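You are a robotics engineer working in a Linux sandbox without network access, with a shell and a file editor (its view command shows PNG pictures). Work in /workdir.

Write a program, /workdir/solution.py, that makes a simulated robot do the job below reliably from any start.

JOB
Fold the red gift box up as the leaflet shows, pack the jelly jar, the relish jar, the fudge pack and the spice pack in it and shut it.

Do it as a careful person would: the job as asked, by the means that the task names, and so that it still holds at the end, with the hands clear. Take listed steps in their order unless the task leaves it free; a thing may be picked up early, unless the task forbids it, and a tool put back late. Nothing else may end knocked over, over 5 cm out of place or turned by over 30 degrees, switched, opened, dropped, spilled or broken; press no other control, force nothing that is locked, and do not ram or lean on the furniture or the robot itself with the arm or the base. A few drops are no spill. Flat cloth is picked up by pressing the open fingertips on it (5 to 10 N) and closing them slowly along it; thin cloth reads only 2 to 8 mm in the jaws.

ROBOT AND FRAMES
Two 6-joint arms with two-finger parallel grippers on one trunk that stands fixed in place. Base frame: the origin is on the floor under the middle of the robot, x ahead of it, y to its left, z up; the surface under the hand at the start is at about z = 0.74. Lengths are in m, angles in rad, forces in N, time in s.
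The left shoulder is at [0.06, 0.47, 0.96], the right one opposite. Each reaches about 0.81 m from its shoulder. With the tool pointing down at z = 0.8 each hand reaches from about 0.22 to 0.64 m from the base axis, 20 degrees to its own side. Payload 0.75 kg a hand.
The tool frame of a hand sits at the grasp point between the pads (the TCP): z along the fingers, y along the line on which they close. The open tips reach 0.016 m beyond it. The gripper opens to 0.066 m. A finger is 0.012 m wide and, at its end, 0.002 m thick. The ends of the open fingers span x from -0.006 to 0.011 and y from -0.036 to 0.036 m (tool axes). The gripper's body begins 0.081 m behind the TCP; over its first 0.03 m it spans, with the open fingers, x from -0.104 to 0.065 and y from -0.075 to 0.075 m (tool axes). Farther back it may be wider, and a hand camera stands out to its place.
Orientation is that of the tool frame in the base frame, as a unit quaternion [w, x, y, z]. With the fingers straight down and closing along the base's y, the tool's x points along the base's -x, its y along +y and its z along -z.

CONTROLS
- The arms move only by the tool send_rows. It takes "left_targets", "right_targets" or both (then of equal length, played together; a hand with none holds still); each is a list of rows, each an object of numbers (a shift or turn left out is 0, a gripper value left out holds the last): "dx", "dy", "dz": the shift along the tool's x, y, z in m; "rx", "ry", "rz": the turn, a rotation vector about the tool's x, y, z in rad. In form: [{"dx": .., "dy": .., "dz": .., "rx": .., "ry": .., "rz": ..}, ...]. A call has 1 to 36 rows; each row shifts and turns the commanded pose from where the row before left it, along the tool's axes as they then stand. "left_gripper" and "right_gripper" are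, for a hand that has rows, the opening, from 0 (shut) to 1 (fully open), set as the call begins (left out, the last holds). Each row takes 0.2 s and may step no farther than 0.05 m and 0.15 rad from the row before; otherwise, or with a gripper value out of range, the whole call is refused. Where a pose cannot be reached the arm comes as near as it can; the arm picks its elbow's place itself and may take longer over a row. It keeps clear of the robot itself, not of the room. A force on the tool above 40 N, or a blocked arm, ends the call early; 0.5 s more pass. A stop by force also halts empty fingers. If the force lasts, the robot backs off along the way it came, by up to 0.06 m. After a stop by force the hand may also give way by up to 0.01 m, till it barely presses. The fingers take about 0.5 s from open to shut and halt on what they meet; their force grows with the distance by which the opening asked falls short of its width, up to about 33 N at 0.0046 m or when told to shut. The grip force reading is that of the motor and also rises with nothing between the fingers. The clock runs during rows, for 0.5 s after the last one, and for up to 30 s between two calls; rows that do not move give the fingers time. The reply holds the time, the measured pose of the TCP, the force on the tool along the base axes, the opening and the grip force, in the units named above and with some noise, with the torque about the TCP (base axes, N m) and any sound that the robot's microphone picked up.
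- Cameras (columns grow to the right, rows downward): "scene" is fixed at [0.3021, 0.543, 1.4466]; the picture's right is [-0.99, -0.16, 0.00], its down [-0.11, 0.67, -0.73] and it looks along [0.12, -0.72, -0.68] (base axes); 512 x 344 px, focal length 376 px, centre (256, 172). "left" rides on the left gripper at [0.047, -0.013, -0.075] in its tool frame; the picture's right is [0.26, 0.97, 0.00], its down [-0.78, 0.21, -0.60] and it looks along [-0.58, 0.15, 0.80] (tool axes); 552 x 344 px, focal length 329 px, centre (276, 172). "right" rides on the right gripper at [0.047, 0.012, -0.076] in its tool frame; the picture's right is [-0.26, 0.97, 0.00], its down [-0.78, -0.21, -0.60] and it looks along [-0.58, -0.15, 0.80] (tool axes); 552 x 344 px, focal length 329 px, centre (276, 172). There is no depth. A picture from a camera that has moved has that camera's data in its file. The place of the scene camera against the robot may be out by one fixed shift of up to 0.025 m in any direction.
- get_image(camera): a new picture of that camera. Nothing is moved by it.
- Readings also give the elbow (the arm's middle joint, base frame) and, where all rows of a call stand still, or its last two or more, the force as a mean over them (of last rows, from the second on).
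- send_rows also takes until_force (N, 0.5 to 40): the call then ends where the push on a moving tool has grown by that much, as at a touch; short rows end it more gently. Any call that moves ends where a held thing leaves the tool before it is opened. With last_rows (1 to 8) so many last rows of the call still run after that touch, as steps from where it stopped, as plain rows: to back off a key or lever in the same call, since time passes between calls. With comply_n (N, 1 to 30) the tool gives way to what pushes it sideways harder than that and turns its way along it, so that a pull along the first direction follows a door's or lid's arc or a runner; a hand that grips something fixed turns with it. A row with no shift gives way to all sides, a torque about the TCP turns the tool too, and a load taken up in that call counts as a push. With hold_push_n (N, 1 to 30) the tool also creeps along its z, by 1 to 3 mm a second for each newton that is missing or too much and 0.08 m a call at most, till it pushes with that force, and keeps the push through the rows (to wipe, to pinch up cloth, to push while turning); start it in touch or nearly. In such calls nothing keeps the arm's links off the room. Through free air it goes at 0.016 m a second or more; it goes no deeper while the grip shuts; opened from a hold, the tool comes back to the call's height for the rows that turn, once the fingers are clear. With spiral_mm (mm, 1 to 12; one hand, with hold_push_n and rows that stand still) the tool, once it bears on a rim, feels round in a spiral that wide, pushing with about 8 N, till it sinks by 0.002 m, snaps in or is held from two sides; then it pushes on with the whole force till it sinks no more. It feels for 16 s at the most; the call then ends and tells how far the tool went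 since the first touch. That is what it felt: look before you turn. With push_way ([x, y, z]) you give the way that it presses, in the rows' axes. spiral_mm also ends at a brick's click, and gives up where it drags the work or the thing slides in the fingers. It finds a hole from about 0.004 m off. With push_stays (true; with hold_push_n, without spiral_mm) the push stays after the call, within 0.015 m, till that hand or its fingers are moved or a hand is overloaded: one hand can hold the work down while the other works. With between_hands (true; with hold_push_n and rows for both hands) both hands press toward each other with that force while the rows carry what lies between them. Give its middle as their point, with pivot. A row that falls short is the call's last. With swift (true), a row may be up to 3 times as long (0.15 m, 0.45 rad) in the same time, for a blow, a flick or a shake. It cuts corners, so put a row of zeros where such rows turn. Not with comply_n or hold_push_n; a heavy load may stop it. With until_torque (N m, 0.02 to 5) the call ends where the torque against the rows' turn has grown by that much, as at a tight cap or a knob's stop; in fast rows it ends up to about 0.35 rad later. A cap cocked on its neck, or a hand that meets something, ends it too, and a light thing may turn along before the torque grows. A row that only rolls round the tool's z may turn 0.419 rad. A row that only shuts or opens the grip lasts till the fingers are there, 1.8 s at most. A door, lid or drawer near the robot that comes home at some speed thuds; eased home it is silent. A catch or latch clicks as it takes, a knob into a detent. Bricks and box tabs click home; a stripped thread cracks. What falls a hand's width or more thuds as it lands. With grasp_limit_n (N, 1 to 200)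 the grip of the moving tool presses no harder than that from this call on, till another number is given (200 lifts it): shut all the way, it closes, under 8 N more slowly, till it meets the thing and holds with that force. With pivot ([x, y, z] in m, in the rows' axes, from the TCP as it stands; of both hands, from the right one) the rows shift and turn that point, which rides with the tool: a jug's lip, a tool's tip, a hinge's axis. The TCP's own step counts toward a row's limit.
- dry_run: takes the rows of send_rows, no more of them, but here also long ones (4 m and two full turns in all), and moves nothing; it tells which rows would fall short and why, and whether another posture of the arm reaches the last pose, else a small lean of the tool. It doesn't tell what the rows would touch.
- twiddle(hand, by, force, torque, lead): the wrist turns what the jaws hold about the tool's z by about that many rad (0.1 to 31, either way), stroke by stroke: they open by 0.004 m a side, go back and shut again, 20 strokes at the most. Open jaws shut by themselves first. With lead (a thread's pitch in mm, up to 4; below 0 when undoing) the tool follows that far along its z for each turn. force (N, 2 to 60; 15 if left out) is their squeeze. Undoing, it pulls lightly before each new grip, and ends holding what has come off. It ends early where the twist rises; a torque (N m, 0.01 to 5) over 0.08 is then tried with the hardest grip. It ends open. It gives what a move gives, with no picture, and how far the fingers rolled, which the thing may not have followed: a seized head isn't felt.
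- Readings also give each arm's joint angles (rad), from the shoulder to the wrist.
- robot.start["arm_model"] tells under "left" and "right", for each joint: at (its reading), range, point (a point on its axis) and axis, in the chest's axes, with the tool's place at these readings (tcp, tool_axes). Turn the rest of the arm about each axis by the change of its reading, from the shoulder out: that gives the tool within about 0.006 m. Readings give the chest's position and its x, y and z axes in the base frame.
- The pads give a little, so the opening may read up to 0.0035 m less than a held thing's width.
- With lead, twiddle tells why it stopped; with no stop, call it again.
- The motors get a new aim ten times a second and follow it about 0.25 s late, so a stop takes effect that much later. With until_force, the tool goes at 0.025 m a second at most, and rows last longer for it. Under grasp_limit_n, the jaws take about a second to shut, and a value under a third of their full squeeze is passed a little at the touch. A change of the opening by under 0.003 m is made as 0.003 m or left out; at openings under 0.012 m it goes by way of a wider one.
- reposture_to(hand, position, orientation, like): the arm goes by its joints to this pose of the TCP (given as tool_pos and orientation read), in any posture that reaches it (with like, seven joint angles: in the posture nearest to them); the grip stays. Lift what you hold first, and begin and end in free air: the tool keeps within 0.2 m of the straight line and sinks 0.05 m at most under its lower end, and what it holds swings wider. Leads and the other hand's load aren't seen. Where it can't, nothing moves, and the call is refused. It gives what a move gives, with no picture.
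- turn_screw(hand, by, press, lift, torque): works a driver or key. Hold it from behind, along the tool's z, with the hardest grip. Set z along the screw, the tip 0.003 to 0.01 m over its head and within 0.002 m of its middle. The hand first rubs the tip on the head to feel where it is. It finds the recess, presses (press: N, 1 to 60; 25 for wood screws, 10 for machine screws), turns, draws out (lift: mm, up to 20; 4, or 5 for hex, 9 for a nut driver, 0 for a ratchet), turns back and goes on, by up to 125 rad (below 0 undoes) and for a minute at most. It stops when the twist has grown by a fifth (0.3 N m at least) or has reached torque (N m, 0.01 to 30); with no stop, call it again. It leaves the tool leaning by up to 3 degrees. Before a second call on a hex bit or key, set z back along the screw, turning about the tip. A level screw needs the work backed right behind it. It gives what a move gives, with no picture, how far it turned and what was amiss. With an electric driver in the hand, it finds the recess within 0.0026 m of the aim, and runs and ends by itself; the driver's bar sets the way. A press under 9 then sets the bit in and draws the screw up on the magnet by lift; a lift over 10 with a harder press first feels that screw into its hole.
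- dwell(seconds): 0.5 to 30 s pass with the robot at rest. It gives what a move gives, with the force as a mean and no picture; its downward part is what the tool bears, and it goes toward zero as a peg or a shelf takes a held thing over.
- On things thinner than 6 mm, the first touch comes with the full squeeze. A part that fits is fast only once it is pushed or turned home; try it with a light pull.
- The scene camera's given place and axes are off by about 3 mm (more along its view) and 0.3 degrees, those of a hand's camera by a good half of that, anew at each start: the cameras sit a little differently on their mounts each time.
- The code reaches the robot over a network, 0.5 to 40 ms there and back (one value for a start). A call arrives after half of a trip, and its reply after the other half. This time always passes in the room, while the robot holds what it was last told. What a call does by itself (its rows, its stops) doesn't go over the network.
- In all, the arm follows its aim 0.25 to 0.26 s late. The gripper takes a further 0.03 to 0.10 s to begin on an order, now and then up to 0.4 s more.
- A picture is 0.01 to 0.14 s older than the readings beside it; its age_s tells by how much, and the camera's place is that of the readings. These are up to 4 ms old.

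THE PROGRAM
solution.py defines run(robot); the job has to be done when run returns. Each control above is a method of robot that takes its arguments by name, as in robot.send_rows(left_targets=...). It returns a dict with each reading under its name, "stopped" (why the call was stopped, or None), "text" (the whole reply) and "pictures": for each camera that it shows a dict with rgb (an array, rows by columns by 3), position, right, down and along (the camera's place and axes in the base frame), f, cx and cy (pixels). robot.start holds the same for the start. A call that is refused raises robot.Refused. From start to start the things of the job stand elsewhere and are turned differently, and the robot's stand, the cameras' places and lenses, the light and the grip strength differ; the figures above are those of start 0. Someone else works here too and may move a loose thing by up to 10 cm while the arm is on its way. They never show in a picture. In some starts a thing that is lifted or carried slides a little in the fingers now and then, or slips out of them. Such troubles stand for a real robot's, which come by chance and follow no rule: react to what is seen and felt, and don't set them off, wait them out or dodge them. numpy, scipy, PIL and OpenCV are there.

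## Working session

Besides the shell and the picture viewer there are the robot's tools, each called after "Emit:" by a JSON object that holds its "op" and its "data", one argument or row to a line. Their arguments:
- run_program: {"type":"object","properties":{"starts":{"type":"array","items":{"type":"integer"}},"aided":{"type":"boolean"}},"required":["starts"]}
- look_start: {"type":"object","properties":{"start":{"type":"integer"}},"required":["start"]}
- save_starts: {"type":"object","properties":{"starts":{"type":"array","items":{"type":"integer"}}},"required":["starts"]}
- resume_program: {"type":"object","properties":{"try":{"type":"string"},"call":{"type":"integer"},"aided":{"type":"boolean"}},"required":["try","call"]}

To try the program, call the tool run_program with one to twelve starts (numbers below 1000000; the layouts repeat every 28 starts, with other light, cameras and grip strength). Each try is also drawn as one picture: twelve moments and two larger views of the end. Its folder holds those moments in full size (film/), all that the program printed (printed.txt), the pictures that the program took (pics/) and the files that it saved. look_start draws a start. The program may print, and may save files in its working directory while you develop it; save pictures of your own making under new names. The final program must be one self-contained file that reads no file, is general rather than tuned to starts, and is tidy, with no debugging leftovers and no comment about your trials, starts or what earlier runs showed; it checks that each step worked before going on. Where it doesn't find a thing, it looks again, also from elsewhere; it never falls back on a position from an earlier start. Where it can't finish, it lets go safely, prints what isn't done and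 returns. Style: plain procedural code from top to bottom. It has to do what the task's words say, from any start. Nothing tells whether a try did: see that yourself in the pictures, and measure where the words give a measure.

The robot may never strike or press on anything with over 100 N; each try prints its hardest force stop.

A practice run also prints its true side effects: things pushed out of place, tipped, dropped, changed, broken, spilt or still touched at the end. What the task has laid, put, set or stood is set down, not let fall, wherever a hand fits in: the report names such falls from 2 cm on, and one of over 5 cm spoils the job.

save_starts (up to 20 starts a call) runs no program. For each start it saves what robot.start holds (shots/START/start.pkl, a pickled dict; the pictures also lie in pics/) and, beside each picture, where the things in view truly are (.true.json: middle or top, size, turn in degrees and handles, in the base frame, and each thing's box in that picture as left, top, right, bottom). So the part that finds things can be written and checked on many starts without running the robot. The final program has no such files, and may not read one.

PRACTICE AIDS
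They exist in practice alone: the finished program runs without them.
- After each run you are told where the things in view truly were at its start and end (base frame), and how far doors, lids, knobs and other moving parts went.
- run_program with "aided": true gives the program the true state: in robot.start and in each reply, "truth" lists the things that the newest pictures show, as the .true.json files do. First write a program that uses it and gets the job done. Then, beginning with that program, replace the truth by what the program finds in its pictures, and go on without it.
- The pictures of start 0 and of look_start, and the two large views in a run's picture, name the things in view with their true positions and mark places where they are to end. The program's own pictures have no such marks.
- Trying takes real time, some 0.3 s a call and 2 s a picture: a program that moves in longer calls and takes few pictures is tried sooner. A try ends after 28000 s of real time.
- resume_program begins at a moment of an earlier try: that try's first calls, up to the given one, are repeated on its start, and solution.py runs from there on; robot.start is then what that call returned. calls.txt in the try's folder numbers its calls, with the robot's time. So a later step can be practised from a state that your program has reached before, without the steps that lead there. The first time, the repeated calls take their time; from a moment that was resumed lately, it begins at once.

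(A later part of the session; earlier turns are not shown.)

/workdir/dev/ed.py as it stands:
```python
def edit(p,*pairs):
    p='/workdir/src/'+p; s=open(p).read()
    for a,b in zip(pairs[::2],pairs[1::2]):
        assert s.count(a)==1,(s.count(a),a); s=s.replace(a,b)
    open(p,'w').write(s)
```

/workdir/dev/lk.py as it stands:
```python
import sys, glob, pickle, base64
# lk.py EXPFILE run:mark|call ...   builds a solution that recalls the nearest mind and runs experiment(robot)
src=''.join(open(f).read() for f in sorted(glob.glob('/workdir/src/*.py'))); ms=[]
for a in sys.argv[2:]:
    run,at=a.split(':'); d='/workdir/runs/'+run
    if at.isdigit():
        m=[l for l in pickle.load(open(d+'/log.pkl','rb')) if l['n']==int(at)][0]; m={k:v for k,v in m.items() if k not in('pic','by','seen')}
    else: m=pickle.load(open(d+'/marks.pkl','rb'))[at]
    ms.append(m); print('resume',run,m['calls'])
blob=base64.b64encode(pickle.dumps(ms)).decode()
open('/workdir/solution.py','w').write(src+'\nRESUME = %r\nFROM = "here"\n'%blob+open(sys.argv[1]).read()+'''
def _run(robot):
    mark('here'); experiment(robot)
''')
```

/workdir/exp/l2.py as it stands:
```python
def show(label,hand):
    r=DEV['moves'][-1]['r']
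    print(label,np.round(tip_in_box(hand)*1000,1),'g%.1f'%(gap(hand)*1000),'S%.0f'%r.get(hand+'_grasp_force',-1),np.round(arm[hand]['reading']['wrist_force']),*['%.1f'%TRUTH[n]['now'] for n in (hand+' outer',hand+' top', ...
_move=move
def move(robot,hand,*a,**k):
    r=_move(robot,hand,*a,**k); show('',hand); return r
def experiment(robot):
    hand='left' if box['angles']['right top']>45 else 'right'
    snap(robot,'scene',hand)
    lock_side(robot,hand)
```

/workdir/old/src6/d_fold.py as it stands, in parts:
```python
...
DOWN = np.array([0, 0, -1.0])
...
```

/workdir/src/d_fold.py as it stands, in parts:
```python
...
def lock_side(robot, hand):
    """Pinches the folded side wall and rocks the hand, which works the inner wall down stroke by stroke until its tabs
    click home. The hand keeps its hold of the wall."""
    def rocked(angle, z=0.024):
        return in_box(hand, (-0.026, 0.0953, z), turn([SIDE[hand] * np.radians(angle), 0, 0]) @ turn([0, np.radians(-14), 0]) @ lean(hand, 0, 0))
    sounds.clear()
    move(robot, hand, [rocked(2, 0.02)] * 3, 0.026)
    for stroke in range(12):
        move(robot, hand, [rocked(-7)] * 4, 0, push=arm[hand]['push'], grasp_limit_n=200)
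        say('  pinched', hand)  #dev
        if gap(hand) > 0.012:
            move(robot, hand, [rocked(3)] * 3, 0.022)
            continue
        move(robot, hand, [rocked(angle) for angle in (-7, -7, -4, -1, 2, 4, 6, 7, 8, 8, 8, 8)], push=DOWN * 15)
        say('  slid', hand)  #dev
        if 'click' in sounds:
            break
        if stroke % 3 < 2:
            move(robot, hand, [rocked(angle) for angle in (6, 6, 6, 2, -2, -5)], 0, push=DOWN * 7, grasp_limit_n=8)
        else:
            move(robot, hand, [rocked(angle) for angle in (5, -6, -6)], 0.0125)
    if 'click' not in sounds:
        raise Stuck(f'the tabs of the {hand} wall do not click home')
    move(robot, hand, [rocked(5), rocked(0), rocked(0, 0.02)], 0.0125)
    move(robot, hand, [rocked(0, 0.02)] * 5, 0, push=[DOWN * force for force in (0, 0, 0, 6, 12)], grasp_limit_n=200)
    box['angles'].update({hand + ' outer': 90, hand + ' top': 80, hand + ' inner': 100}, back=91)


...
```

```bash
cd /workdir; cat src/z_dev.py; cat dev/mk.py
```

```text
# ================= development wrapper
import pickle, base64, time, copy, traceback, collections
np.set_printoptions(precision=4, suppress=True, linewidth=200)
TRUTH, DEV = {}, dict(calls=0, clock=0, seen=[], log=[], moves=[], marks={}, text=[], skip=None, bias=(np.zeros(3), np.eye(3)), fix=False)
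SHORT = {'red gift box': 'floor', 'front wall': 'front', 'back wall': 'back', 'tuck flap': 'tuck'}
def short(n):
    n = n.replace('red gift box ', ''); n = SHORT.get(n, n)
    return n.replace('outer wall', 'outer').replace('inner wall', 'inner').replace('wall top', 'top').replace('lid wing', 'wing')
def abbr(n): return ''.join(w[0] for w in n.split()) if ' ' in n else n
def out(*a): DEV['text'].append(' '.join(map(str, a)))
def note(r):
    t = r.get('truth') or []
    if isinstance(t, dict): t = t['things']
    for x in t: TRUTH[short(x['name'])] = x
    DEV['seen'] = [short(x['name']) for x in t]
    DEV['clock'] = r.get('clock', DEV['clock'])
def mind(): return copy.deepcopy(dict(arm=arm, box=box, items=items, table=table, wood=wood, scene_error=scene_error, truth=TRUTH, bias=DEV['bias'], calls=DEV['calls']))
def recall(m):
    for k in ('arm', 'box', 'items', 'table', 'wood'): globals()[k].clear(); globals()[k].update(copy.deepcopy(m[k]))
    scene_error[:] = m['scene_error']; DEV.update(calls=m['calls'], bias=m['bias']); TRUTH.update(m['truth'])
class Spy:
    def __init__(self, robot):
        self.robot = robot; self.start = robot.start; self.Refused = robot.Refused; note(robot.start)
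    def __getattr__(self, name):
        def call(**k):
            r = getattr(self.robot, name)(**k); DEV['calls'] += 1; note(r)
            if name == 'get_image':
                DEV['log'].append(dict(mind(), n=DEV['calls'], cam=k['camera'], pic=r['pictures'][k['camera']], seen=list(DEV['seen']), by=[f.name for f in traceback.extract_stack()[-7:-1]]))
            else:
                DEV['moves'].append(dict(n=DEV['calls'], r={a: b for a, b in r.items() if a not in ('pictures', 'truth', 'text')}, cmd={h: copy.deepcopy(arm[h]['command']) for h in HANDS}, goal={h: copy.deepcopy(arm[h]['goal']) for h in HANDS}, way={h: arm[h]['way'].copy() for h in HANDS}, off={h: arm[h]['offsets'].copy() for h in HANDS}))
                extra = [l for l in r['text'].split('\n') if not l.startswith(('left_', 'right_', 'chest', 'clock', 'left joints', 'right joints', 'stops so far'))]
                if extra and name != 'dwell': out('   ! call', DEV['calls'], [f.name for f in traceback.extract_stack()[-5:-2]], str(extra)[:200])
            return r
        return call
def state():
    b = TRUTH.get('floor')
    if not b: return '~ ' + ' '.join('%s=%.0f' % (abbr(n), a) for n, a in box['angles'].items() if abs(a) > 2)
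    s = ' '.join('%s=%.0f%s' % (abbr(n), TRUTH[n]['now'], '' if n in DEV['seen'] else '?') for n in PANELS if n in TRUTH and abs(TRUTH[n].get('now', 0)) > 1.5 and not (abs(TRUTH[n]['now'] - 90) < 2.6 and n.split()[-1] in ('ear', 'outer', 'front', 'back')) and not (n.split()[-1] in ('top', 'inner') and box['angles'].get('left outer', 0) > 85))
    return s + ' | %.0f %.0f %.0f y%.0f t%s%s' % (*np.array(b['centre']) * 1000, b['yaw'] + 90, b['tilt'], '' if 'floor' in DEV['seen'] else '?')
def say(label, hand=None, finger=0.0):
    if not DEV['skip']: out('%d %.0fs' % (DEV['calls'], DEV['clock']), label, *([np.round(tip_in_box(hand, finger) * 1000, 1), 'g%.1f' % (gap(hand) * 1000), np.round(arm[hand]['reading']['wrist_force'])] if hand else []), state())
def truth_box():
    b = TRUTH['floor']; yaw = (b['yaw'] + 180) % 180 - 90
    return np.array([*b['centre'][:2], TABLE]), yawed(yaw)
def box_error():
    o, B = truth_box(); d, t = DEV['bias']
    return np.r_[(box['origin'] - o - d)[:2] * 1000, np.degrees(turn_between(t @ B, box['axes'])[2])]
def cheat():
    o, B = truth_box(); d, turned = DEV['bias']
    box.update(origin=o + d, axes=turned @ B); box['angles'].update({n: TRUTH[n].get('now', 0) for n in CREASES if n in TRUTH})
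def mark(name):
    if DEV['skip']:
        if name == DEV['skip']:
            DEV['skip'] = None; start = DEV['start']
            recall(min(pickle.loads(base64.b64decode(RESUME)), key=lambda m: sum(np.abs(np.array(m['arm'][h]['reading']['joint angles']) - start[h + '_joint angles']).sum() for h in HANDS if h + '_joint angles' in start)))
        return
    DEV['marks'][name] = mind(); say('== ' + name)
def moving(f): pass
def snap(robot, *cams):
    for c in cams:
        if DEV.get('snaps', True): robot.get_image(camera=c)
def skippable(name):
    f = globals()[name]
    globals()[name] = lambda *a, **k: collections.defaultdict(lambda: 90) if DEV['skip'] else f(*a, **k)
def watched(name):
    f = globals()[name]
    def g(robot, *a):
        doubtful = [x for x in a if isinstance(x, str) and x in CREASES]
        try: return f(robot, *a)
        finally:
            if 'floor' in TRUTH:
                e = box_error(); d = {n: box['angles'].get(n, 0) - TRUTH[n].get('now', 0) for n in CREASES if n in TRUTH}
                bad = np.abs(e[:2]).max() > 4 or abs(e[2]) > 2.5 or any(abs(d.get(n, 0)) > 12 for n in doubtful)
                out('   %s %d %s share %.2f err' % ('BAD' if bad else 'see', DEV['calls'], name, DEV.get('share', 0)), np.round(e, 1), ' '.join('%s%s%+.0f' % ('*' * (n in doubtful), abbr(n), x) for n, x in d.items() if abs(x) > 6 or n in doubtful))
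                if bad and DEV['fix']: cheat()
            else: out('   see %d %s share %.2f' % (DEV['calls'], name, DEV.get('share', 0)), np.round(box['origin'][:2] * 1000), '%.1f' % box_yaw(), ' '.join('%s=%.0f' % (abbr(n), box['angles'][n]) for n in doubtful))
    globals()[name] = g
def item_error(name, it):
    t = TRUTH[name]
    return np.round(np.r_[(it['place'] - DEV['bias'][0] - t['centre'])[:2] * 1000, 0 if 'jar' in name else (it['yaw'] - t['yaw'] + 90) % 180 - 90], 1)
_measure, _survey, _see_item, _run = measure, survey, see_item, run
def measure(*a):
    DEV['share'] = _measure(*a); return DEV['share']
def survey(robot):
    t = time.process_time(); _survey(robot)
    if 'floor' in TRUTH:
        o, B = truth_box(); DEV['bias'] = box['origin'] - o, box['axes'] @ B.T
        out('bias', np.round(DEV['bias'][0] * 1000, 1), np.degrees(turn_between(B, box['axes'])[2]).round(2), 'cpu %.1f' % (time.process_time() - t), 'items', *[item_error(n, items[n]) for n in SIZES])
    out('table', np.round(table['left'], 3), np.round(table['right'], 3), 'leaflet', np.round(table['leaflet'][table['leaflet'][:, 0].argmin()], 3), 'scene', np.round(scene_error * 1000, 1))
    for h in HANDS: out('   ', np.round(arm[h]['offsets'][JOINTS] * 1000), np.round(arm[h]['mount'] * 1000, 1))
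def see_item(robot, hand, name, *a):
    r = _see_item(robot, hand, name, *a)
    out('   item %d %s %.2f' % (DEV['calls'], name, DEV['score']), r and (item_error(name, r) if name in TRUTH else np.round(r['place'], 3)), *([np.round(np.array(TRUTH[name]['centre']) * 1000), TRUTH[name].get('tilt')] if name in TRUTH else []))
    return r
for _n in ('look', 'find_box'): watched(_n)
for _n in 'set_up survey clear_table find_box square_up fold_wall fold_ears let_go raise_side go_home look hold_back lean_back_wall lock_side roll_side pack hold_tuck fold_wing hold_wall crease_tuck'.split(): skippable(_n)
def run(robot):
    robot = Spy(robot); DEV.update(skip=FROM, start=robot.start)
    try:
        _run(robot)
    except Exception:
        out(traceback.format_exc()); print(traceback.format_exc()[-400:])
    finally:
        say('END')
        pickle.dump(DEV['marks'], open('marks.pkl', 'wb')); pickle.dump(DEV['moves'], open('moves.pkl', 'wb')); pickle.dump(robot.start, open('start.pkl', 'wb'))
        for l in DEV['log']: l['pic'] = dict(l['pic'], rgb=cv2.imencode('.png', l['pic']['rgb'])[1])
        pickle.dump(DEV['log'], open('log.pkl', 'wb')); open('dev.txt', 'w').write('\n'.join(DEV['text']) + '\n')
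import sys, glob, pickle, base64, re
# mk.py final | mk.py dev [mark run ...]   (env EXTRA: code appended)
import os
files=sorted(glob.glob('/workdir/src/*.py'))
if sys.argv[1]=='final':
    src=''.join(open(f).read() for f in files if 'z_dev' not in f)
    open('/workdir/solution.py','w').write(''.join(l for l in src.splitlines(True) if not l.rstrip().endswith('#dev')))
    sys.exit()
src=''.join(open(f).read() for f in files); blob=None
if len(sys.argv)>2:
    ms=[]
    for pre in sys.argv[3:]:
        for d in sorted(glob.glob(f'/workdir/runs/{pre}*')):
            m=pickle.load(open(d+'/marks.pkl','rb')).get(sys.argv[2])
            if m: ms.append(m); print('resume',d.split('/')[-1],m['calls'])
    blob=base64.b64encode(pickle.dumps(ms)).decode()
open('/workdir/solution.py','w').write(src+'\nRESUME = %r\nFROM = %r\n'%(blob,sys.argv[2] if blob else None)+os.environ.get('EXTRA','')+'\n')
```

```bash
cd /workdir; python3 - <<'E'
exec(open('/workdir/dev/ed.py').read())
edit('d_fold.py', """        move(robot, hand, [rocked(angle) for angle in (-7, -7, -4, -1, 2, 4, 6, 7, 8, 8, 8, 8)], push=DOWN * 15)
""", """        far = min(10 + stroke, 14)
        move(robot, hand, [rocked(angle) for angle in (-7, -7, -4, -1, 2, 4, 6, 8, far - 1, far, far, far, far)], push=DOWN * 15)
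""", """(6, 6, 6, 2, -2, -5)""", """(8, 8, 6, 2, -2, -5)""")
E
python3 dev/lk.py exp/l2.py 054_start7:349 054_start13:262 054_start15:267 054_start9:rolled 054_start18:rolled
```

```text
resume 054_start7 349Traceback (most recent call last):
  File "/workdir/dev/lk.py", line 7, in <module>
    m=[l for l in pickle.load(open(d+'/log.pkl','rb')) if l['n']==int(at)][0]; m={k:v for k,v in m.items() if k not in('pic','by','seen')}
      ~~~~~~~~~~~~~~~~~~~~~~~~~~~~~~~~~~~~~~~~~~~~~~~~~~~~~~~~~~~~~~~~~~~~^^^
IndexError: list index out of range
```

```bash
cd /workdir; python3 dev/lk.py exp/l2.py 054_start7:349 054_start13:rolled 054_start15:rolled 054_start9:rolled 054_start18:rolled
```

```text
resume 054_start7 349
resume 054_start13 262
resume 054_start15 267
resume 054_start9 260
resume 054_start18 238
```

Emit:
{"op": "resume_program", "data": {
  "try": "054_start7",
  "call": 349,
  "aided": true
}}

```text
start 7: the program ran to its end; ended at 662 s after 40 calls; force stops 0; side effects: gift box right side is still touched; gift box right inner is still touched; gift box left side is still touched; gift box left inner is still touched; gift box front is still touched; picture: runs/067_start7/film.png
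truly, at the start (base frame, m): red gift box middle [0.279, 0.069, 0.741], turned -111.0 degrees; jelly jar middle [0.488, 0.238, 0.76], turned -173.0 degrees; red gift box inside top [0.283, 0.067, 0.743], turned -111.0 degrees; relish jar middle [0.524, -0.275, 0.76], turned 70.0 degrees; fudge pack middle [0.499, 0.313, 0.75], turned 53.0 degrees; spice pack middle [0.31, -0.254, 0.75], turned 51.0 degrees; red gift box left outer wall middle [0.326, 0.191, 0.741], turned to 0.0 degrees (shut 90.0, open 0.0); red gift box left back ear middle [0.412, 0.15, 0.741], turned to 0.0 degrees (shut 90.0, open 0.0); red gift box left wall top middle [0.339, 0.225, 0.741], turned to 0.0 degrees (shut 90.0, open 0.0); red gift box left inner wall middle [0.351, 0.258, 0.741], turned to 0.0 degrees (shut 90.0, open 0.0); red gift box left front ear middle [0.234, 0.218, 0.741], turned to -0.0 degrees (shut 90.0, open 0.0); red gift box back wall middle [0.369, 0.034, 0.741], turned to -0.0 degrees (shut 90.0, open 0.0); red gift box left lid wing middle [0.499, 0.104, 0.741], turned to 0.0 degrees (shut 90.0, open 0.0); red gift box front wall middle [0.189, 0.103, 0.741], turned to 0.0 degrees (shut 90.0, open 0.0); red gift box lid middle [0.458, 0.0, 0.741], turned to -0.0 degrees (shut 90.0, open 0.0); red gift box right wall top middle [0.219, -0.087, 0.741], turned to 0.0 degrees (shut 90.0, open 0.0)
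truly, at the end (base frame, m): red gift box middle [0.413, 0.009, 0.742], turned -91.0 degrees; jelly jar middle [0.595, 0.312, 0.76], turned -161.0 degrees; red gift box inside top [0.417, 0.009, 0.743], turned -91.0 degrees; relish jar middle [0.596, -0.27, 0.76], turned 68.0 degrees; spice pack middle [0.632, -0.204, 0.75], turned -23.0 degrees; red gift box left front ear middle [0.377, 0.105, 0.776], turned to 89.6 degrees (shut 90.0, open 0.0); red gift box right front ear middle [0.372, -0.086, 0.776], turned to 89.5 degrees (shut 90.0, open 0.0); red gift box left outer wall middle [0.415, 0.107, 0.774], turned to 90.0 degrees (shut 90.0, open 0.0); red gift box left inner wall middle [0.415, 0.101, 0.776], turned to 101.3 degrees (shut 90.0, open 0.0); red gift box right outer wall middle [0.411, -0.09, 0.774], turned to 89.7 degrees (shut 90.0, open 0.0); red gift box right inner wall middle [0.411, -0.083, 0.775], turned to 96.0 degrees (shut 90.0, open 0.0); red gift box left wall top middle [0.415, 0.104, 0.807], turned to 79.1 degrees (shut 90.0, open 0.0); red gift box right wall top middle [0.411, -0.086, 0.807], turned to 84.4 degrees (shut 90.0, open 0.0); red gift box front wall middle [0.346, 0.01, 0.774], turned to 84.1 degrees (shut 90.0, open 0.0); red gift box left lid wing middle [0.477, 0.119, 0.87], turned to -0.7 degrees (shut 90.0, open 0.0); red gift box back wall middle [0.477, 0.007, 0.774], turned to 91.0 degrees (shut 90.0, open 0.0)
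truly, parts that move: red gift box left outer wall turns from 90 (shut) to 0 (open) degrees: 0 at the start, 0 to 90.4 on the way, 90 at the end; red gift box left back ear turns from 90 (shut) to 0 (open) degrees: 0 at the start, 0 to 0 on the way, 0 at the end; red gift box left wall top turns from 90 (shut) to 0 (open) degrees: 0 at the start, 0 to 82.1 on the way, 79.1 at the end; red gift box left inner wall turns from 90 (shut) to 0 (open) degrees: 0 at the start, 0 to 114 on the way, 101.3 at the end; red gift box left front ear turns from 90 (shut) to 0 (open) degrees: -0 at the start, -0 to 90.1 on the way, 89.6 at the end; red gift box back wall turns from 90 (shut) to 0 (open) degrees: -0 at the start, -0 to 91 on the way, 91 at the end; red gift box left lid wing turns from 90 (shut) to 0 (open) degrees: 0 at the start, -0.8 to 0 on the way, -0.7 at the end; red gift box front wall turns from 90 (shut) to 0 (open) degrees: 0 at the start, 0 to 84.1 on the way, 84.1 at the end
-17.  -2.] 89.8 72.7 107.5 83.7 91.0 [414.   9. 742.] 
 [-30.1  96.2  15. ] g12.7 S33 [-7. 11. 10.] 90.4 78.1 102.2 83.8 91.0 [415.   8. 742.] 
 [-28.   93.4  20.7] g12.7 S0 [ 10. -13.  -8.] 89.9 69.2 109.5 83.8 91.0 [415.   8. 743.] 
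 [-29.9  93.3  18.4] g9.1 S33 [ 10. -15.  -5.] 89.9 69.8 110.2 83.8 91.0 [414.   9. 742.] 
 [-28.7  96.7  17.2] g13.8 S33 [-9. 12. 14.] 90.4 77.6 102.7 83.8 91.0 [415.   8. 741.] 
 [-32.8  94.3  13.8] g9.6 S6 [ 10. -16.  -2.] 89.8 75.6 104.6 83.8 91.0 [413.   9. 742.] 
 [-33.4  94.4  13.9] g9.1 S33 [ 12. -18.  -3.] 89.8 73.9 106.3 83.8 91.0 [413.  10. 742.] 
 [-29.9  97.4  14.5] g14.6 S33 [-9. 13. 10.] 90.4 78.2 102.1 83.8 91.0 [414.   9. 743.] 
 [-33.8  94.7  12.8] g9.6 S7 [ 11. -16.  -4.] 89.8 75.3 104.9 83.8 91.0 [413.  10. 742.] 
 [-34.   94.6  12.8] g9.1 S33 [ 10. -16.  -4.] 89.8 73.6 106.6 83.8 91.0 [413.  10. 742.] 
 [-30.7  97.7  13.9] g14.3 S34 [-8. 12.  9.] 90.4 77.6 102.7 83.8 91.0 [414.   9. 743.] 
 [-31.3  93.7   8.5] g8.3 S34 [ 1. -0. 17.] 89.7 83.1 97.3 83.8 91.0 [414.   9. 742.] 
 [-28.6  94.   21.2] g11.7 S1 [  9. -13.  -7.] 89.8 73.0 106.1 83.8 91.0 [414.   9. 742.] 
 [-29.2  93.8  20.6] g9.1 S32 [  9. -14.  -2.] 89.8 73.3 106.9 83.9 91.0 [414.   9. 742.] 
 [-28.6  97.6  18.8] g14.8 S33 [-11.  15.  15.] 90.4 78.9 101.4 83.9 91.0 [414.   9. 741.] 
 [-32.9  94.8  13.5] g9.4 S7 [ 11. -15.  -3.] 89.8 76.6 103.6 83.9 91.0 [413.  10. 742.] 
 [-33.   94.6  13.7] g9.1 S33 [ 12. -16.  -4.] 89.8 74.3 105.9 83.9 91.0 [413.  10. 742.] 
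 [-29.6  98.   14.6] g15.1 S33 [-9. 15. 10.] 90.4 78.4 101.9 83.9 91.0 [414.   9. 743.] 
 [-34.7  95.1  12.7] g9.6 S6 [ 10. -15.  -5.] 89.8 76.2 104.0 83.9 91.0 [412.  10. 742.] 
 [-35.2  95.   12.7] g9.1 S33 [ 12. -16.  -5.] 89.8 74.4 105.8 83.9 91.0 [412.  10. 742.] 
 [-29.7  97.6  14.4] g15.1 S33 [-8. 14. 11.] 90.4 78.5 101.8 83.9 91.0 [415.   9. 743.] 
 [-31.6  93.5   8.2] g8.3 S33 [ 5.  8. 16.] 89.7 84.3 96.1 83.9 91.0 [414.   9. 742.] 
 [-28.6  94.7  20.6] g12.5 S1 [  9. -13.  -7.] 89.8 73.9 105.3 83.9 91.0 [413.   9. 742.] 
 [-29.2  94.6  19.9] g9.1 S33 [ 10. -15.  -2.] 89.8 73.9 106.3 84.0 91.0 [413.  10. 742.] 
 [-27.9  98.   18. ] g14.8 S33 [-10.  15.  15.] 90.4 79.5 100.8 83.9 91.0 [414.   9. 741.] CLICK
 [-32.2  93.8   8.1] g8.3 S33 [ 2.  3. 14.] 89.7 84.4 96.0 84.1 91.0 [413.   9. 742.] CLICK
 [-27.3  94.6  17.4] g10.9 S1 [ 8. -9. -7.] 89.7 78.7 100.6 84.1 91.0 [413.   9. 742.] CLICK
 [-27.9  94.9  17.5] g8.3 S34 [ 2. -5. 11.] 90.0 79.1 101.3 84.1 91.0 [413.   9. 742.] CLICK
```

```bash
cd /workdir; python3 - <<'E'
exec(open('/workdir/dev/ed.py').read())
edit('d_fold.py', """        far = min(10 + stroke, 14)
        move(robot, hand, [rocked(angle) for angle in (-7, -7, -4, -1, 2, 4, 6, 8, far - 1, far, far, far, far)], push=DOWN * 15)
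""", """        move(robot, hand, [rocked(angle) for angle in [-7, -7, -4, -1, 2, 4, 6, 7, 8] + [9 + stroke % 4 * 0.7] * 4], push=DOWN * 15)
""", """(8, 8, 6, 2, -2, -5)""", """(7, 7, 6, 2, -2, -5)""")
E
python3 dev/mk.py dev; cat /tmp/all.sh; timeout 500 python3 dev/mock2.py 15 all 2>&1 | tail -5
```

```text
cd /workdir; (for i in $(seq 0 27); do echo $i; done) | xargs -P2 -I{} sh -c 'python3 dev/mock2.py {} items > /tmp/mock_{}.txt 2>&1'; for i in $(seq 0 27); do grep -v -e "floor" -e "held/jj 4" -e "held/rj 4" -e "==" -e took -e "^start" -e "lim1/ [0-9]*@[0-9]*$" -e "draw_nearer . rows . f+/.p 0@.; . f-/.p 0@.$" /tmp/mock_$i.txt | cut -c1-170 | head -8 | sed "s/^parked/$i:/"; done; grep -c took /tmp/mock_?.txt /tmp/mock_??.txt | cut -d: -f2 | tr '\n' ' '
   ? pack>put_in>set_down 3 rows r f+/floor 5@0; r f+/front 4@0; r f-/floor 5@0; r f-/front 4@0
635s == spice pack
711s == wings
736s == creased
775s == end
```

Emit:
{"op": "run_program", "data": {
  "starts": [15,18,20,22,7,13,23,25,38,40,47,52],
  "aided": true
}}

```text
start 15: the program ran to its end; ended at 21 s after 21 calls; force stops 0; side effects: none; picture: runs/068_start15/film.png
truly, at the start (base frame, m): red gift box middle [0.276, -0.062, 0.741], turned -83.0 degrees; jelly jar middle [0.531, 0.238, 0.76], turned -112.0 degrees; red gift box inside top [0.28, -0.062, 0.743], turned -83.0 degrees; relish jar middle [0.432, -0.245, 0.76], turned -175.0 degrees; fudge pack middle [0.586, 0.137, 0.75], turned 97.0 degrees; spice pack middle [0.404, -0.325, 0.75], turned -67.0 degrees; red gift box right inner wall middle [0.3, -0.263, 0.741], turned to 0.0 degrees (shut 90.0, open 0.0); red gift box right wall top middle [0.295, -0.228, 0.741], turned to 0.0 degrees (shut 90.0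, open 0.0); red gift box right back ear middle [0.385, -0.174, 0.741], turned to 0.0 degrees (shut 90.0, open 0.0); red gift box right outer wall middle [0.291, -0.192, 0.741], turned to 0.0 degrees (shut 90.0, open 0.0); red gift box right lid wing middle [0.48, -0.151, 0.741], turned to 0.0 degrees (shut 90.0, open 0.0); red gift box left back ear middle [0.357, 0.072, 0.741], turned to 0.0 degrees (shut 90.0, open 0.0); red gift box left wall top middle [0.257, 0.104, 0.741], turned to 0.0 degrees (shut 90.0, open 0.0); red gift box left inner wall middle [0.253, 0.139, 0.741], turned to 0.0 degrees (shut 90.0, open 0.0); red gift box left outer wall middle [0.261, 0.068, 0.741], turned to 0.0 degrees (shut 90.0, open 0.0); red gift box right front ear middle [0.196, -0.196, 0.741], turned to -0.0 degrees (shut 90.0, open 0.0)
truly, at the end (base frame, m): red gift box middle [0.276, -0.062, 0.741], turned -83.0 degrees; jelly jar middle [0.531, 0.238, 0.76], turned -112.0 degrees; red gift box inside top [0.28, -0.062, 0.743], turned -83.0 degrees; relish jar middle [0.432, -0.245, 0.76], turned -175.0 degrees; fudge pack middle [0.586, 0.137, 0.75], turned 97.0 degrees; spice pack middle [0.404, -0.325, 0.75], turned -67.0 degrees; red gift box right inner wall middle [0.3, -0.263, 0.741], turned to 0.0 degrees (shut 90.0, open 0.0); red gift box right wall top middle [0.295, -0.228, 0.741], turned to 0.0 degrees (shut 90.0, open 0.0); red gift box right back ear middle [0.385, -0.174, 0.741], turned to 0.0 degrees (shut 90.0, open 0.0); red gift box right outer wall middle [0.291, -0.192, 0.741], turned to 0.0 degrees (shut 90.0, open 0.0); red gift box right lid wing middle [0.48, -0.151, 0.741], turned to 0.0 degrees (shut 90.0, open 0.0); red gift box left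 inner wall middle [0.253, 0.139, 0.741], turned to 0.0 degrees (shut 90.0, open 0.0); red gift box right front ear middle [0.196, -0.196, 0.741], turned to -0.0 degrees (shut 90.0, open 0.0); red gift box left wall top middle [0.257, 0.104, 0.741], turned to 0.0 degrees (shut 90.0, open 0.0); red gift box left back ear middle [0.357, 0.072, 0.741], turned to 0.0 degrees (shut 90.0, open 0.0); red gift box left lid wing middle [0.455, 0.071, 0.741], turned to 0.0 degrees (shut 90.0, open 0.0)
truly, parts that move: red gift box right inner wall turns from 90 (shut) to 0 (open) degrees: 0 at the start, 0 to 0 on the way, 0 at the end; red gift box right wall top turns from 90 (shut) to 0 (open) degrees: 0 at the start, 0 to 0 on the way, 0 at the end; red gift box right back ear turns from 90 (shut) to 0 (open) degrees: 0 at the start, 0 to 0 on the way, 0 at the end; red gift box right outer wall turns from 90 (shut) to 0 (open) degrees: 0 at the start, 0 to 0 on the way, 0 at the end; red gift box right lid wing turns from 90 (shut) to 0 (open) degrees: 0 at the start, 0 to 0 on the way, 0 at the end; red gift box left back ear turns from 90 (shut) to 0 (open) degrees: 0 at the start, 0 to 0 on the way, 0 at the end; red gift box left wall top turns from 90 (shut) to 0 (open) degrees: 0 at the start, 0 to 0 on the way, 0 at the end; red gift box left inner wall turns from 90 (shut) to 0 (open) degrees: 0 at the start, 0 to 0 on the way, 0 at the end
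d)
                                      ~~~^^^^^^^^^^^^^^
  File "solution.py", line 509, in rim
    keep &= ((pixels > 3) & (pixels < np.array(mask.shape[::-1]) - 4)).all(1) & (sample(telling(view, placed), pixels) > 0.9)
                                                                                        ~~~~~~~^^^^^^^^^^^^^^
TypeError: telling() takes 1 positional argument but 2 were given

start 18: the program ran to its end; ended at 21 s after 21 calls; force stops 0; side effects: none; picture: runs/068_start18/film.png
truly, at the start (base frame, m): red gift box middle [0.3, -0.069, 0.741], turned -98.0 degrees; jelly jar middle [0.582, 0.146, 0.76], turned -24.0 degrees; red gift box inside top [0.304, -0.07, 0.743], turned -98.0 degrees; relish jar middle [0.405, -0.35, 0.76], turned -102.0 degrees; fudge pack middle [0.566, 0.249, 0.75], turned -66.0 degrees; spice pack middle [0.575, -0.248, 0.75], turned 33.0 degrees; red gift box left wall top middle [0.322, 0.096, 0.741], turned to 0.0 degrees (shut 90.0, open 0.0); red gift box left inner wall middle [0.327, 0.131, 0.741], turned to 0.0 degrees (shut 90.0, open 0.0); red gift box left outer wall middle [0.318, 0.061, 0.741], turned to 0.0 degrees (shut 90.0, open 0.0); red gift box left back ear middle [0.411, 0.041, 0.741], turned to 0.0 degrees (shut 90.0, open 0.0); red gift box left front ear middle [0.222, 0.066, 0.741], turned to -0.0 degrees (shut 90.0, open 0.0); red gift box right outer wall middle [0.282, -0.199, 0.741], turned to 0.0 degrees (shut 90.0, open 0.0); red gift box right back ear middle [0.377, -0.204, 0.741], turned to 0.0 degrees (shut 90.0, open 0.0); red gift box right wall top middle [0.277, -0.234, 0.741], turned to 0.0 degrees (shut 90.0, open 0.0); red gift box back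 wall middle [0.396, -0.082, 0.741], turned to -0.0 degrees (shut 90.0, open 0.0); red gift box right inner wall middle [0.272, -0.269, 0.741], turned to 0.0 degrees (shut 90.0, open 0.0)
truly, at the end (base frame, m): red gift box middle [0.3, -0.069, 0.741], turned -98.0 degrees; jelly jar middle [0.582, 0.146, 0.76], turned -24.0 degrees; relish jar middle [0.405, -0.35, 0.76], turned -102.0 degrees; fudge pack middle [0.566, 0.249, 0.75], turned -66.0 degrees; spice pack middle [0.575, -0.248, 0.75], turned 33.0 degrees; red gift box right back ear middle [0.377, -0.204, 0.741], turned to 0.0 degrees (shut 90.0, open 0.0); red gift box right inner wall middle [0.272, -0.269, 0.741], turned to 0.0 degrees (shut 90.0, open 0.0); red gift box right lid wing middle [0.475, -0.205, 0.741], turned to 0.0 degrees (shut 90.0, open 0.0); red gift box left inner wall middle [0.327, 0.131, 0.741], turned to 0.0 degrees (shut 90.0, open 0.0); red gift box left wall top middle [0.322, 0.096, 0.741], turned to 0.0 degrees (shut 90.0, open 0.0); red gift box back wall middle [0.396, -0.082, 0.741], turned to -0.0 degrees (shut 90.0, open 0.0); red gift box lid middle [0.489, -0.095, 0.741], turned to -0.0 degrees (shut 90.0, open 0.0); red gift box left outer wall middle [0.318, 0.061, 0.741], turned to 0.0 degrees (shut 90.0, open 0.0); red gift box left back ear middle [0.411, 0.041, 0.741], turned to 0.0 degrees (shut 90.0, open 0.0); red gift box left front ear middle [0.222, 0.066, 0.741], turned to -0.0 degrees (shut 90.0, open 0.0); red gift box tuck flap middle [0.58, -0.107, 0.741], turned to -0.0 degrees (shut 90.0, open 0.0)
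truly, parts that move: red gift box left wall top turns from 90 (shut) to 0 (open) degrees: 0 at the start, 0 to 0 on the way, 0 at the end; red gift box left inner wall turns from 90 (shut) to 0 (open) degrees: 0 at the start, 0 to 0 on the way, 0 at the end; red gift box left outer wall turns from 90 (shut) to 0 (open) degrees: 0 at the start, 0 to 0 on the way, 0 at the end; red gift box left back ear turns from 90 (shut) to 0 (open) degrees: 0 at the start, 0 to 0 on the way, 0 at the end; red gift box left front ear turns from 90 (shut) to 0 (open) degrees: -0 at the start, -0 to -0 on the way, -0 at the end; red gift box right outer wall turns from 90 (shut) to 0 (open) degrees: 0 at the start, 0 to 0 on the way, 0 at the end; red gift box right back ear turns from 90 (shut) to 0 (open) degrees: 0 at the start, 0 to 0 on the way, 0 at the end; red gift box right wall top turns from 90 (shut) to 0 (open) degrees: 0 at the start, 0 to 0 on the way, 0 at the end
d)
                                      ~~~^^^^^^^^^^^^^^
  File "solution.py", line 509, in rim
    keep &= ((pixels > 3) & (pixels < np.array(mask.shape[::-1]) - 4)).all(1) & (sample(telling(view, placed), pixels) > 0.9)
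                                                                                        ~~~~~~~^^^^^^^^^^^^^^
TypeError: telling() takes 1 positional argument but 2 were given

start 20: the program ran to its end; ended at 21 s after 21 calls; force stops 0; side effects: none; picture: runs/068_start20/film.png
truly, at the start (base frame, m): red gift box middle [0.293, 0.033, 0.741], turned -117.0 degrees; jelly jar middle [0.374, 0.302, 0.76], turned 106.0 degrees; red gift box inside top [0.297, 0.031, 0.743], turned -117.0 degrees; relish jar middle [0.582, -0.219, 0.76], turned -102.0 degrees; fudge pack middle [0.504, 0.347, 0.75], turned 53.0 degrees; spice pack middle [0.4, -0.242, 0.75], turned 0.0 degrees; red gift box left wall top middle [0.37, 0.182, 0.741], turned to 0.0 degrees (shut 90.0, open 0.0); red gift box left inner wall middle [0.386, 0.213, 0.741], turned to 0.0 degrees (shut 90.0, open 0.0); red gift box left outer wall middle [0.353, 0.15, 0.741], turned to 0.0 degrees (shut 90.0, open 0.0); red gift box left front ear middle [0.265, 0.187, 0.741], turned to -0.0 degrees (shut 90.0, open 0.0); red gift box left back ear middle [0.435, 0.1, 0.741], turned to 0.0 degrees (shut 90.0, open 0.0); red gift box right back ear middle [0.322, -0.12, 0.741], turned to 0.0 degrees (shut 90.0, open 0.0); red gift box right lid wing middle [0.414, -0.154, 0.741], turned to 0.0 degrees (shut 90.0, open 0.0); red gift box right outer wall middle [0.234, -0.083, 0.741], turned to 0.0 degrees (shut 90.0, open 0.0); red gift box right wall top middle [0.217, -0.115, 0.741], turned to 0.0 degrees (shut 90.0, open 0.0); red gift box right inner wall middle [0.201, -0.147, 0.741], turned to 0.0 degrees (shut 90.0, open 0.0)
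truly, at the end (base frame, m): red gift box middle [0.293, 0.033, 0.741], turned -117.0 degrees; jelly jar middle [0.374, 0.302, 0.76], turned 106.0 degrees; red gift box inside top [0.297, 0.031, 0.743], turned -117.0 degrees; relish jar middle [0.582, -0.219, 0.76], turned -102.0 degrees; fudge pack middle [0.504, 0.347, 0.75], turned 53.0 degrees; spice pack middle [0.4, -0.242, 0.75], turned 0.0 degrees; red gift box left inner wall middle [0.386, 0.213, 0.741], turned to 0.0 degrees (shut 90.0, open 0.0); red gift box left outer wall middle [0.353, 0.15, 0.741], turned to 0.0 degrees (shut 90.0, open 0.0); red gift box right lid wing middle [0.414, -0.154, 0.741], turned to 0.0 degrees (shut 90.0, open 0.0); red gift box right back ear middle [0.322, -0.12, 0.741], turned to 0.0 degrees (shut 90.0, open 0.0); red gift box left back ear middle [0.435, 0.1, 0.741], turned to 0.0 degrees (shut 90.0, open 0.0); red gift box right inner wall middle [0.201, -0.147, 0.741], turned to 0.0 degrees (shut 90.0, open 0.0); red gift box right wall top middle [0.217, -0.115, 0.741], turned to 0.0 degrees (shut 90.0, open 0.0); red gift box right outer wall middle [0.234, -0.083, 0.741], turned to 0.0 degrees (shut 90.0, open 0.0); red gift box lid middle [0.464, -0.054, 0.741], turned to -0.0 degrees (shut 90.0, open 0.0); red gift box front wall middle [0.208, 0.077, 0.741], turned to 0.0 degrees (shut 90.0, open 0.0)
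truly, parts that move: red gift box left wall top turns from 90 (shut) to 0 (open) degrees: 0 at the start, 0 to 0 on the way, 0 at the end; red gift box left inner wall turns from 90 (shut) to 0 (open) degrees: 0 at the start, 0 to 0 on the way, 0 at the end; red gift box left outer wall turns from 90 (shut) to 0 (open) degrees: 0 at the start, 0 to 0 on the way, 0 at the end; red gift box left front ear turns from 90 (shut) to 0 (open) degrees: -0 at the start, -0 to -0 on the way, -0 at the end; red gift box left back ear turns from 90 (shut) to 0 (open) degrees: 0 at the start, 0 to 0 on the way, 0 at the end; red gift box right back ear turns from 90 (shut) to 0 (open) degrees: 0 at the start, 0 to 0 on the way, 0 at the end; red gift box right lid wing turns from 90 (shut) to 0 (open) degrees: 0 at the start, 0 to 0 on the way, 0 at the end; red gift box right outer wall turns from 90 (shut) to 0 (open) degrees: 0 at the start, 0 to 0 on the way, 0 at the end
d)
                                      ~~~^^^^^^^^^^^^^^
  File "solution.py", line 509, in rim
    keep &= ((pixels > 3) & (pixels < np.array(mask.shape[::-1]) - 4)).all(1) & (sample(telling(view, placed), pixels) > 0.9)
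                                                                                        ~~~~~~~^^^^^^^^^^^^^^
TypeError: telling() takes 1 positional argument but 2 were given

start 22: the program ran to its end; ended at 21 s after 21 calls; force stops 0; side effects: none; picture: runs/068_start22/film.png
truly, at the start (base frame, m): red gift box middle [0.334, -0.049, 0.741], turned -116.0 degrees; jelly jar middle [0.302, 0.185, 0.76], turned -68.0 degrees; red gift box inside top [0.338, -0.05, 0.743], turned -116.0 degrees; relish jar middle [0.377, -0.347, 0.76], turned -2.0 degrees; fudge pack middle [0.538, 0.181, 0.75], turned -61.0 degrees; spice pack middle [0.494, -0.364, 0.75], turned -172.0 degrees; red gift box left outer wall middle [0.392, 0.069, 0.741], turned to 0.0 degrees (shut 90.0, open 0.0); red gift box left front ear middle [0.303, 0.104, 0.741], turned to -0.0 degrees (shut 90.0, open 0.0); red gift box left wall top middle [0.407, 0.102, 0.741], turned to 0.0 degrees (shut 90.0, open 0.0); red gift box left inner wall middle [0.423, 0.133, 0.741], turned to 0.0 degrees (shut 90.0, open 0.0); red gift box front wall middle [0.248, -0.006, 0.741], turned to 0.0 degrees (shut 90.0, open 0.0); red gift box left back ear middle [0.474, 0.021, 0.741], turned to 0.0 degrees (shut 90.0, open 0.0); red gift box right lid wing middle [0.459, -0.233, 0.741], turned to 0.0 degrees (shut 90.0, open 0.0); red gift box right back ear middle [0.366, -0.201, 0.741], turned to 0.0 degrees (shut 90.0, open 0.0); red gift box back wall middle [0.421, -0.091, 0.741], turned to -0.0 degrees (shut 90.0, open 0.0); red gift box right inner wall middle [0.246, -0.23, 0.741], turned to 0.0 degrees (shut 90.0, open 0.0)
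truly, at the end (base frame, m): red gift box middle [0.334, -0.049, 0.741], turned -116.0 degrees; jelly jar middle [0.302, 0.185, 0.76], turned -68.0 degrees; red gift box inside top [0.338, -0.05, 0.743], turned -116.0 degrees; relish jar middle [0.377, -0.347, 0.76], turned -2.0 degrees; fudge pack middle [0.538, 0.181, 0.75], turned -61.0 degrees; spice pack middle [0.494, -0.364, 0.75], turned -172.0 degrees; red gift box right lid wing middle [0.459, -0.233, 0.741], turned to 0.0 degrees (shut 90.0, open 0.0); red gift box right inner wall middle [0.246, -0.23, 0.741], turned to 0.0 degrees (shut 90.0, open 0.0); red gift box right wall top middle [0.261, -0.199, 0.741], turned to 0.0 degrees (shut 90.0, open 0.0); red gift box right outer wall middle [0.277, -0.166, 0.741], turned to 0.0 degrees (shut 90.0, open 0.0); red gift box left inner wall middle [0.423, 0.133, 0.741], turned to 0.0 degrees (shut 90.0, open 0.0); red gift box left wall top middle [0.407, 0.102, 0.741], turned to 0.0 degrees (shut 90.0, open 0.0); red gift box left front ear middle [0.303, 0.104, 0.741], turned to -0.0 degrees (shut 90.0, open 0.0); red gift box back wall middle [0.421, -0.091, 0.741], turned to -0.0 degrees (shut 90.0, open 0.0); red gift box lid middle [0.507, -0.132, 0.741], turned to -0.0 degrees (shut 90.0, open 0.0); red gift box left outer wall middle [0.392, 0.069, 0.741], turned to 0.0 degrees (shut 90.0, open 0.0)
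truly, parts that move: red gift box left outer wall turns from 90 (shut) to 0 (open) degrees: 0 at the start, 0 to 0 on the way, 0 at the end; red gift box left front ear turns from 90 (shut) to 0 (open) degrees: -0 at the start, -0 to -0 on the way, -0 at the end; red gift box left wall top turns from 90 (shut) to 0 (open) degrees: 0 at the start, 0 to 0 on the way, 0 at the end; red gift box left inner wall turns from 90 (shut) to 0 (open) degrees: 0 at the start, 0 to 0 on the way, 0 at the end; red gift box front wall turns from 90 (shut) to 0 (open) degrees: 0 at the start, 0 to 0 on the way, 0 at the end; red gift box left back ear turns from 90 (shut) to 0 (open) degrees: 0 at the start, 0 to 0 on the way, 0 at the end; red gift box right lid wing turns from 90 (shut) to 0 (open) degrees: 0 at the start, 0 to 0 on the way, 0 at the end; red gift box right back ear turns from 90 (shut) to 0 (open) degrees: 0 at the start, 0 to 0 on the way, 0 at the end
d)
                                      ~~~^^^^^^^^^^^^^^
  File "solution.py", line 509, in rim
    keep &= ((pixels > 3) & (pixels < np.array(mask.shape[::-1]) - 4)).all(1) & (sample(telling(view, placed), pixels) > 0.9)
                                                                                        ~~~~~~~^^^^^^^^^^^^^^
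TypeError: telling() takes 1 positional argument but 2 were given

start 7: the program ran to its end; ended at 21 s after 21 calls; force stops 0; side effects: none; picture: runs/068_start7/film.png
truly, at the start (base frame, m): red gift box middle [0.279, 0.069, 0.741], turned -111.0 degrees; jelly jar middle [0.488, 0.238, 0.76], turned -173.0 degrees; red gift box inside top [0.283, 0.067, 0.743], turned -111.0 degrees; relish jar middle [0.524, -0.275, 0.76], turned 70.0 degrees; fudge pack middle [0.499, 0.313, 0.75], turned 53.0 degrees; spice pack middle [0.31, -0.254, 0.75], turned 51.0 degrees; red gift box left outer wall middle [0.326, 0.191, 0.741], turned to 0.0 degrees (shut 90.0, open 0.0); red gift box left back ear middle [0.412, 0.15, 0.741], turned to 0.0 degrees (shut 90.0, open 0.0); red gift box left wall top middle [0.339, 0.225, 0.741], turned to 0.0 degrees (shut 90.0, open 0.0); red gift box left inner wall middle [0.351, 0.258, 0.741], turned to 0.0 degrees (shut 90.0, open 0.0); red gift box left front ear middle [0.234, 0.218, 0.741], turned to -0.0 degrees (shut 90.0, open 0.0); red gift box back wall middle [0.369, 0.034, 0.741], turned to -0.0 degrees (shut 90.0, open 0.0); red gift box left lid wing middle [0.499, 0.104, 0.741], turned to 0.0 degrees (shut 90.0, open 0.0); red gift box front wall middle [0.189, 0.103, 0.741], turned to 0.0 degrees (shut 90.0, open 0.0); red gift box lid middle [0.458, 0.0, 0.741], turned to -0.0 degrees (shut 90.0, open 0.0); red gift box right wall top middle [0.219, -0.087, 0.741], turned to 0.0 degrees (shut 90.0, open 0.0)
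truly, at the end (base frame, m): red gift box middle [0.279, 0.069, 0.741], turned -111.0 degrees; jelly jar middle [0.488, 0.238, 0.76], turned -173.0 degrees; red gift box inside top [0.283, 0.067, 0.743], turned -111.0 degrees; relish jar middle [0.524, -0.275, 0.76], turned 70.0 degrees; fudge pack middle [0.499, 0.313, 0.75], turned 53.0 degrees; spice pack middle [0.31, -0.254, 0.75], turned 51.0 degrees; red gift box left inner wall middle [0.351, 0.258, 0.741], turned to 0.0 degrees (shut 90.0, open 0.0); red gift box left wall top middle [0.339, 0.225, 0.741], turned to 0.0 degrees (shut 90.0, open 0.0); red gift box left outer wall middle [0.326, 0.191, 0.741], turned to 0.0 degrees (shut 90.0, open 0.0); red gift box left back ear middle [0.412, 0.15, 0.741], turned to 0.0 degrees (shut 90.0, open 0.0); red gift box left front ear middle [0.234, 0.218, 0.741], turned to -0.0 degrees (shut 90.0, open 0.0); red gift box right lid wing middle [0.419, -0.104, 0.741], turned to 0.0 degrees (shut 90.0, open 0.0); red gift box right back ear middle [0.324, -0.081, 0.741], turned to 0.0 degrees (shut 90.0, open 0.0); red gift box left lid wing middle [0.499, 0.104, 0.741], turned to 0.0 degrees (shut 90.0, open 0.0); red gift box right inner wall middle [0.207, -0.12, 0.741], turned to 0.0 degrees (shut 90.0, open 0.0); red gift box right wall top middle [0.219, -0.087, 0.741], turned to 0.0 degrees (shut 90.0, open 0.0)
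truly, parts that move: red gift box left outer wall turns from 90 (shut) to 0 (open) degrees: 0 at the start, 0 to 0 on the way, 0 at the end; red gift box left back ear turns from 90 (shut) to 0 (open) degrees: 0 at the start, 0 to 0 on the way, 0 at the end; red gift box left wall top turns from 90 (shut) to 0 (open) degrees: 0 at the start, 0 to 0 on the way, 0 at the end; red gift box left inner wall turns from 90 (shut) to 0 (open) degrees: 0 at the start, 0 to 0 on the way, 0 at the end; red gift box left front ear turns from 90 (shut) to 0 (open) degrees: -0 at the start, -0 to -0 on the way, -0 at the end; red gift box back wall turns from 90 (shut) to 0 (open) degrees: -0 at the start, -0 to -0 on the way, -0 at the end; red gift box left lid wing turns from 90 (shut) to 0 (open) degrees: 0 at the start, 0 to 0 on the way, 0 at the end; red gift box front wall turns from 90 (shut) to 0 (open) degrees: 0 at the start, 0 to 0 on the way, 0 at the end
d)
                                      ~~~^^^^^^^^^^^^^^
  File "solution.py", line 509, in rim
    keep &= ((pixels > 3) & (pixels < np.array(mask.shape[::-1]) - 4)).all(1) & (sample(telling(view, placed), pixels) > 0.9)
                                                                                        ~~~~~~~^^^^^^^^^^^^^^
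TypeError: telling() takes 1 positional argument but 2 were given

start 13: the program ran to its end; ended at 21 s after 21 calls; force stops 0; side effects: none; picture: runs/068_start13/film.png
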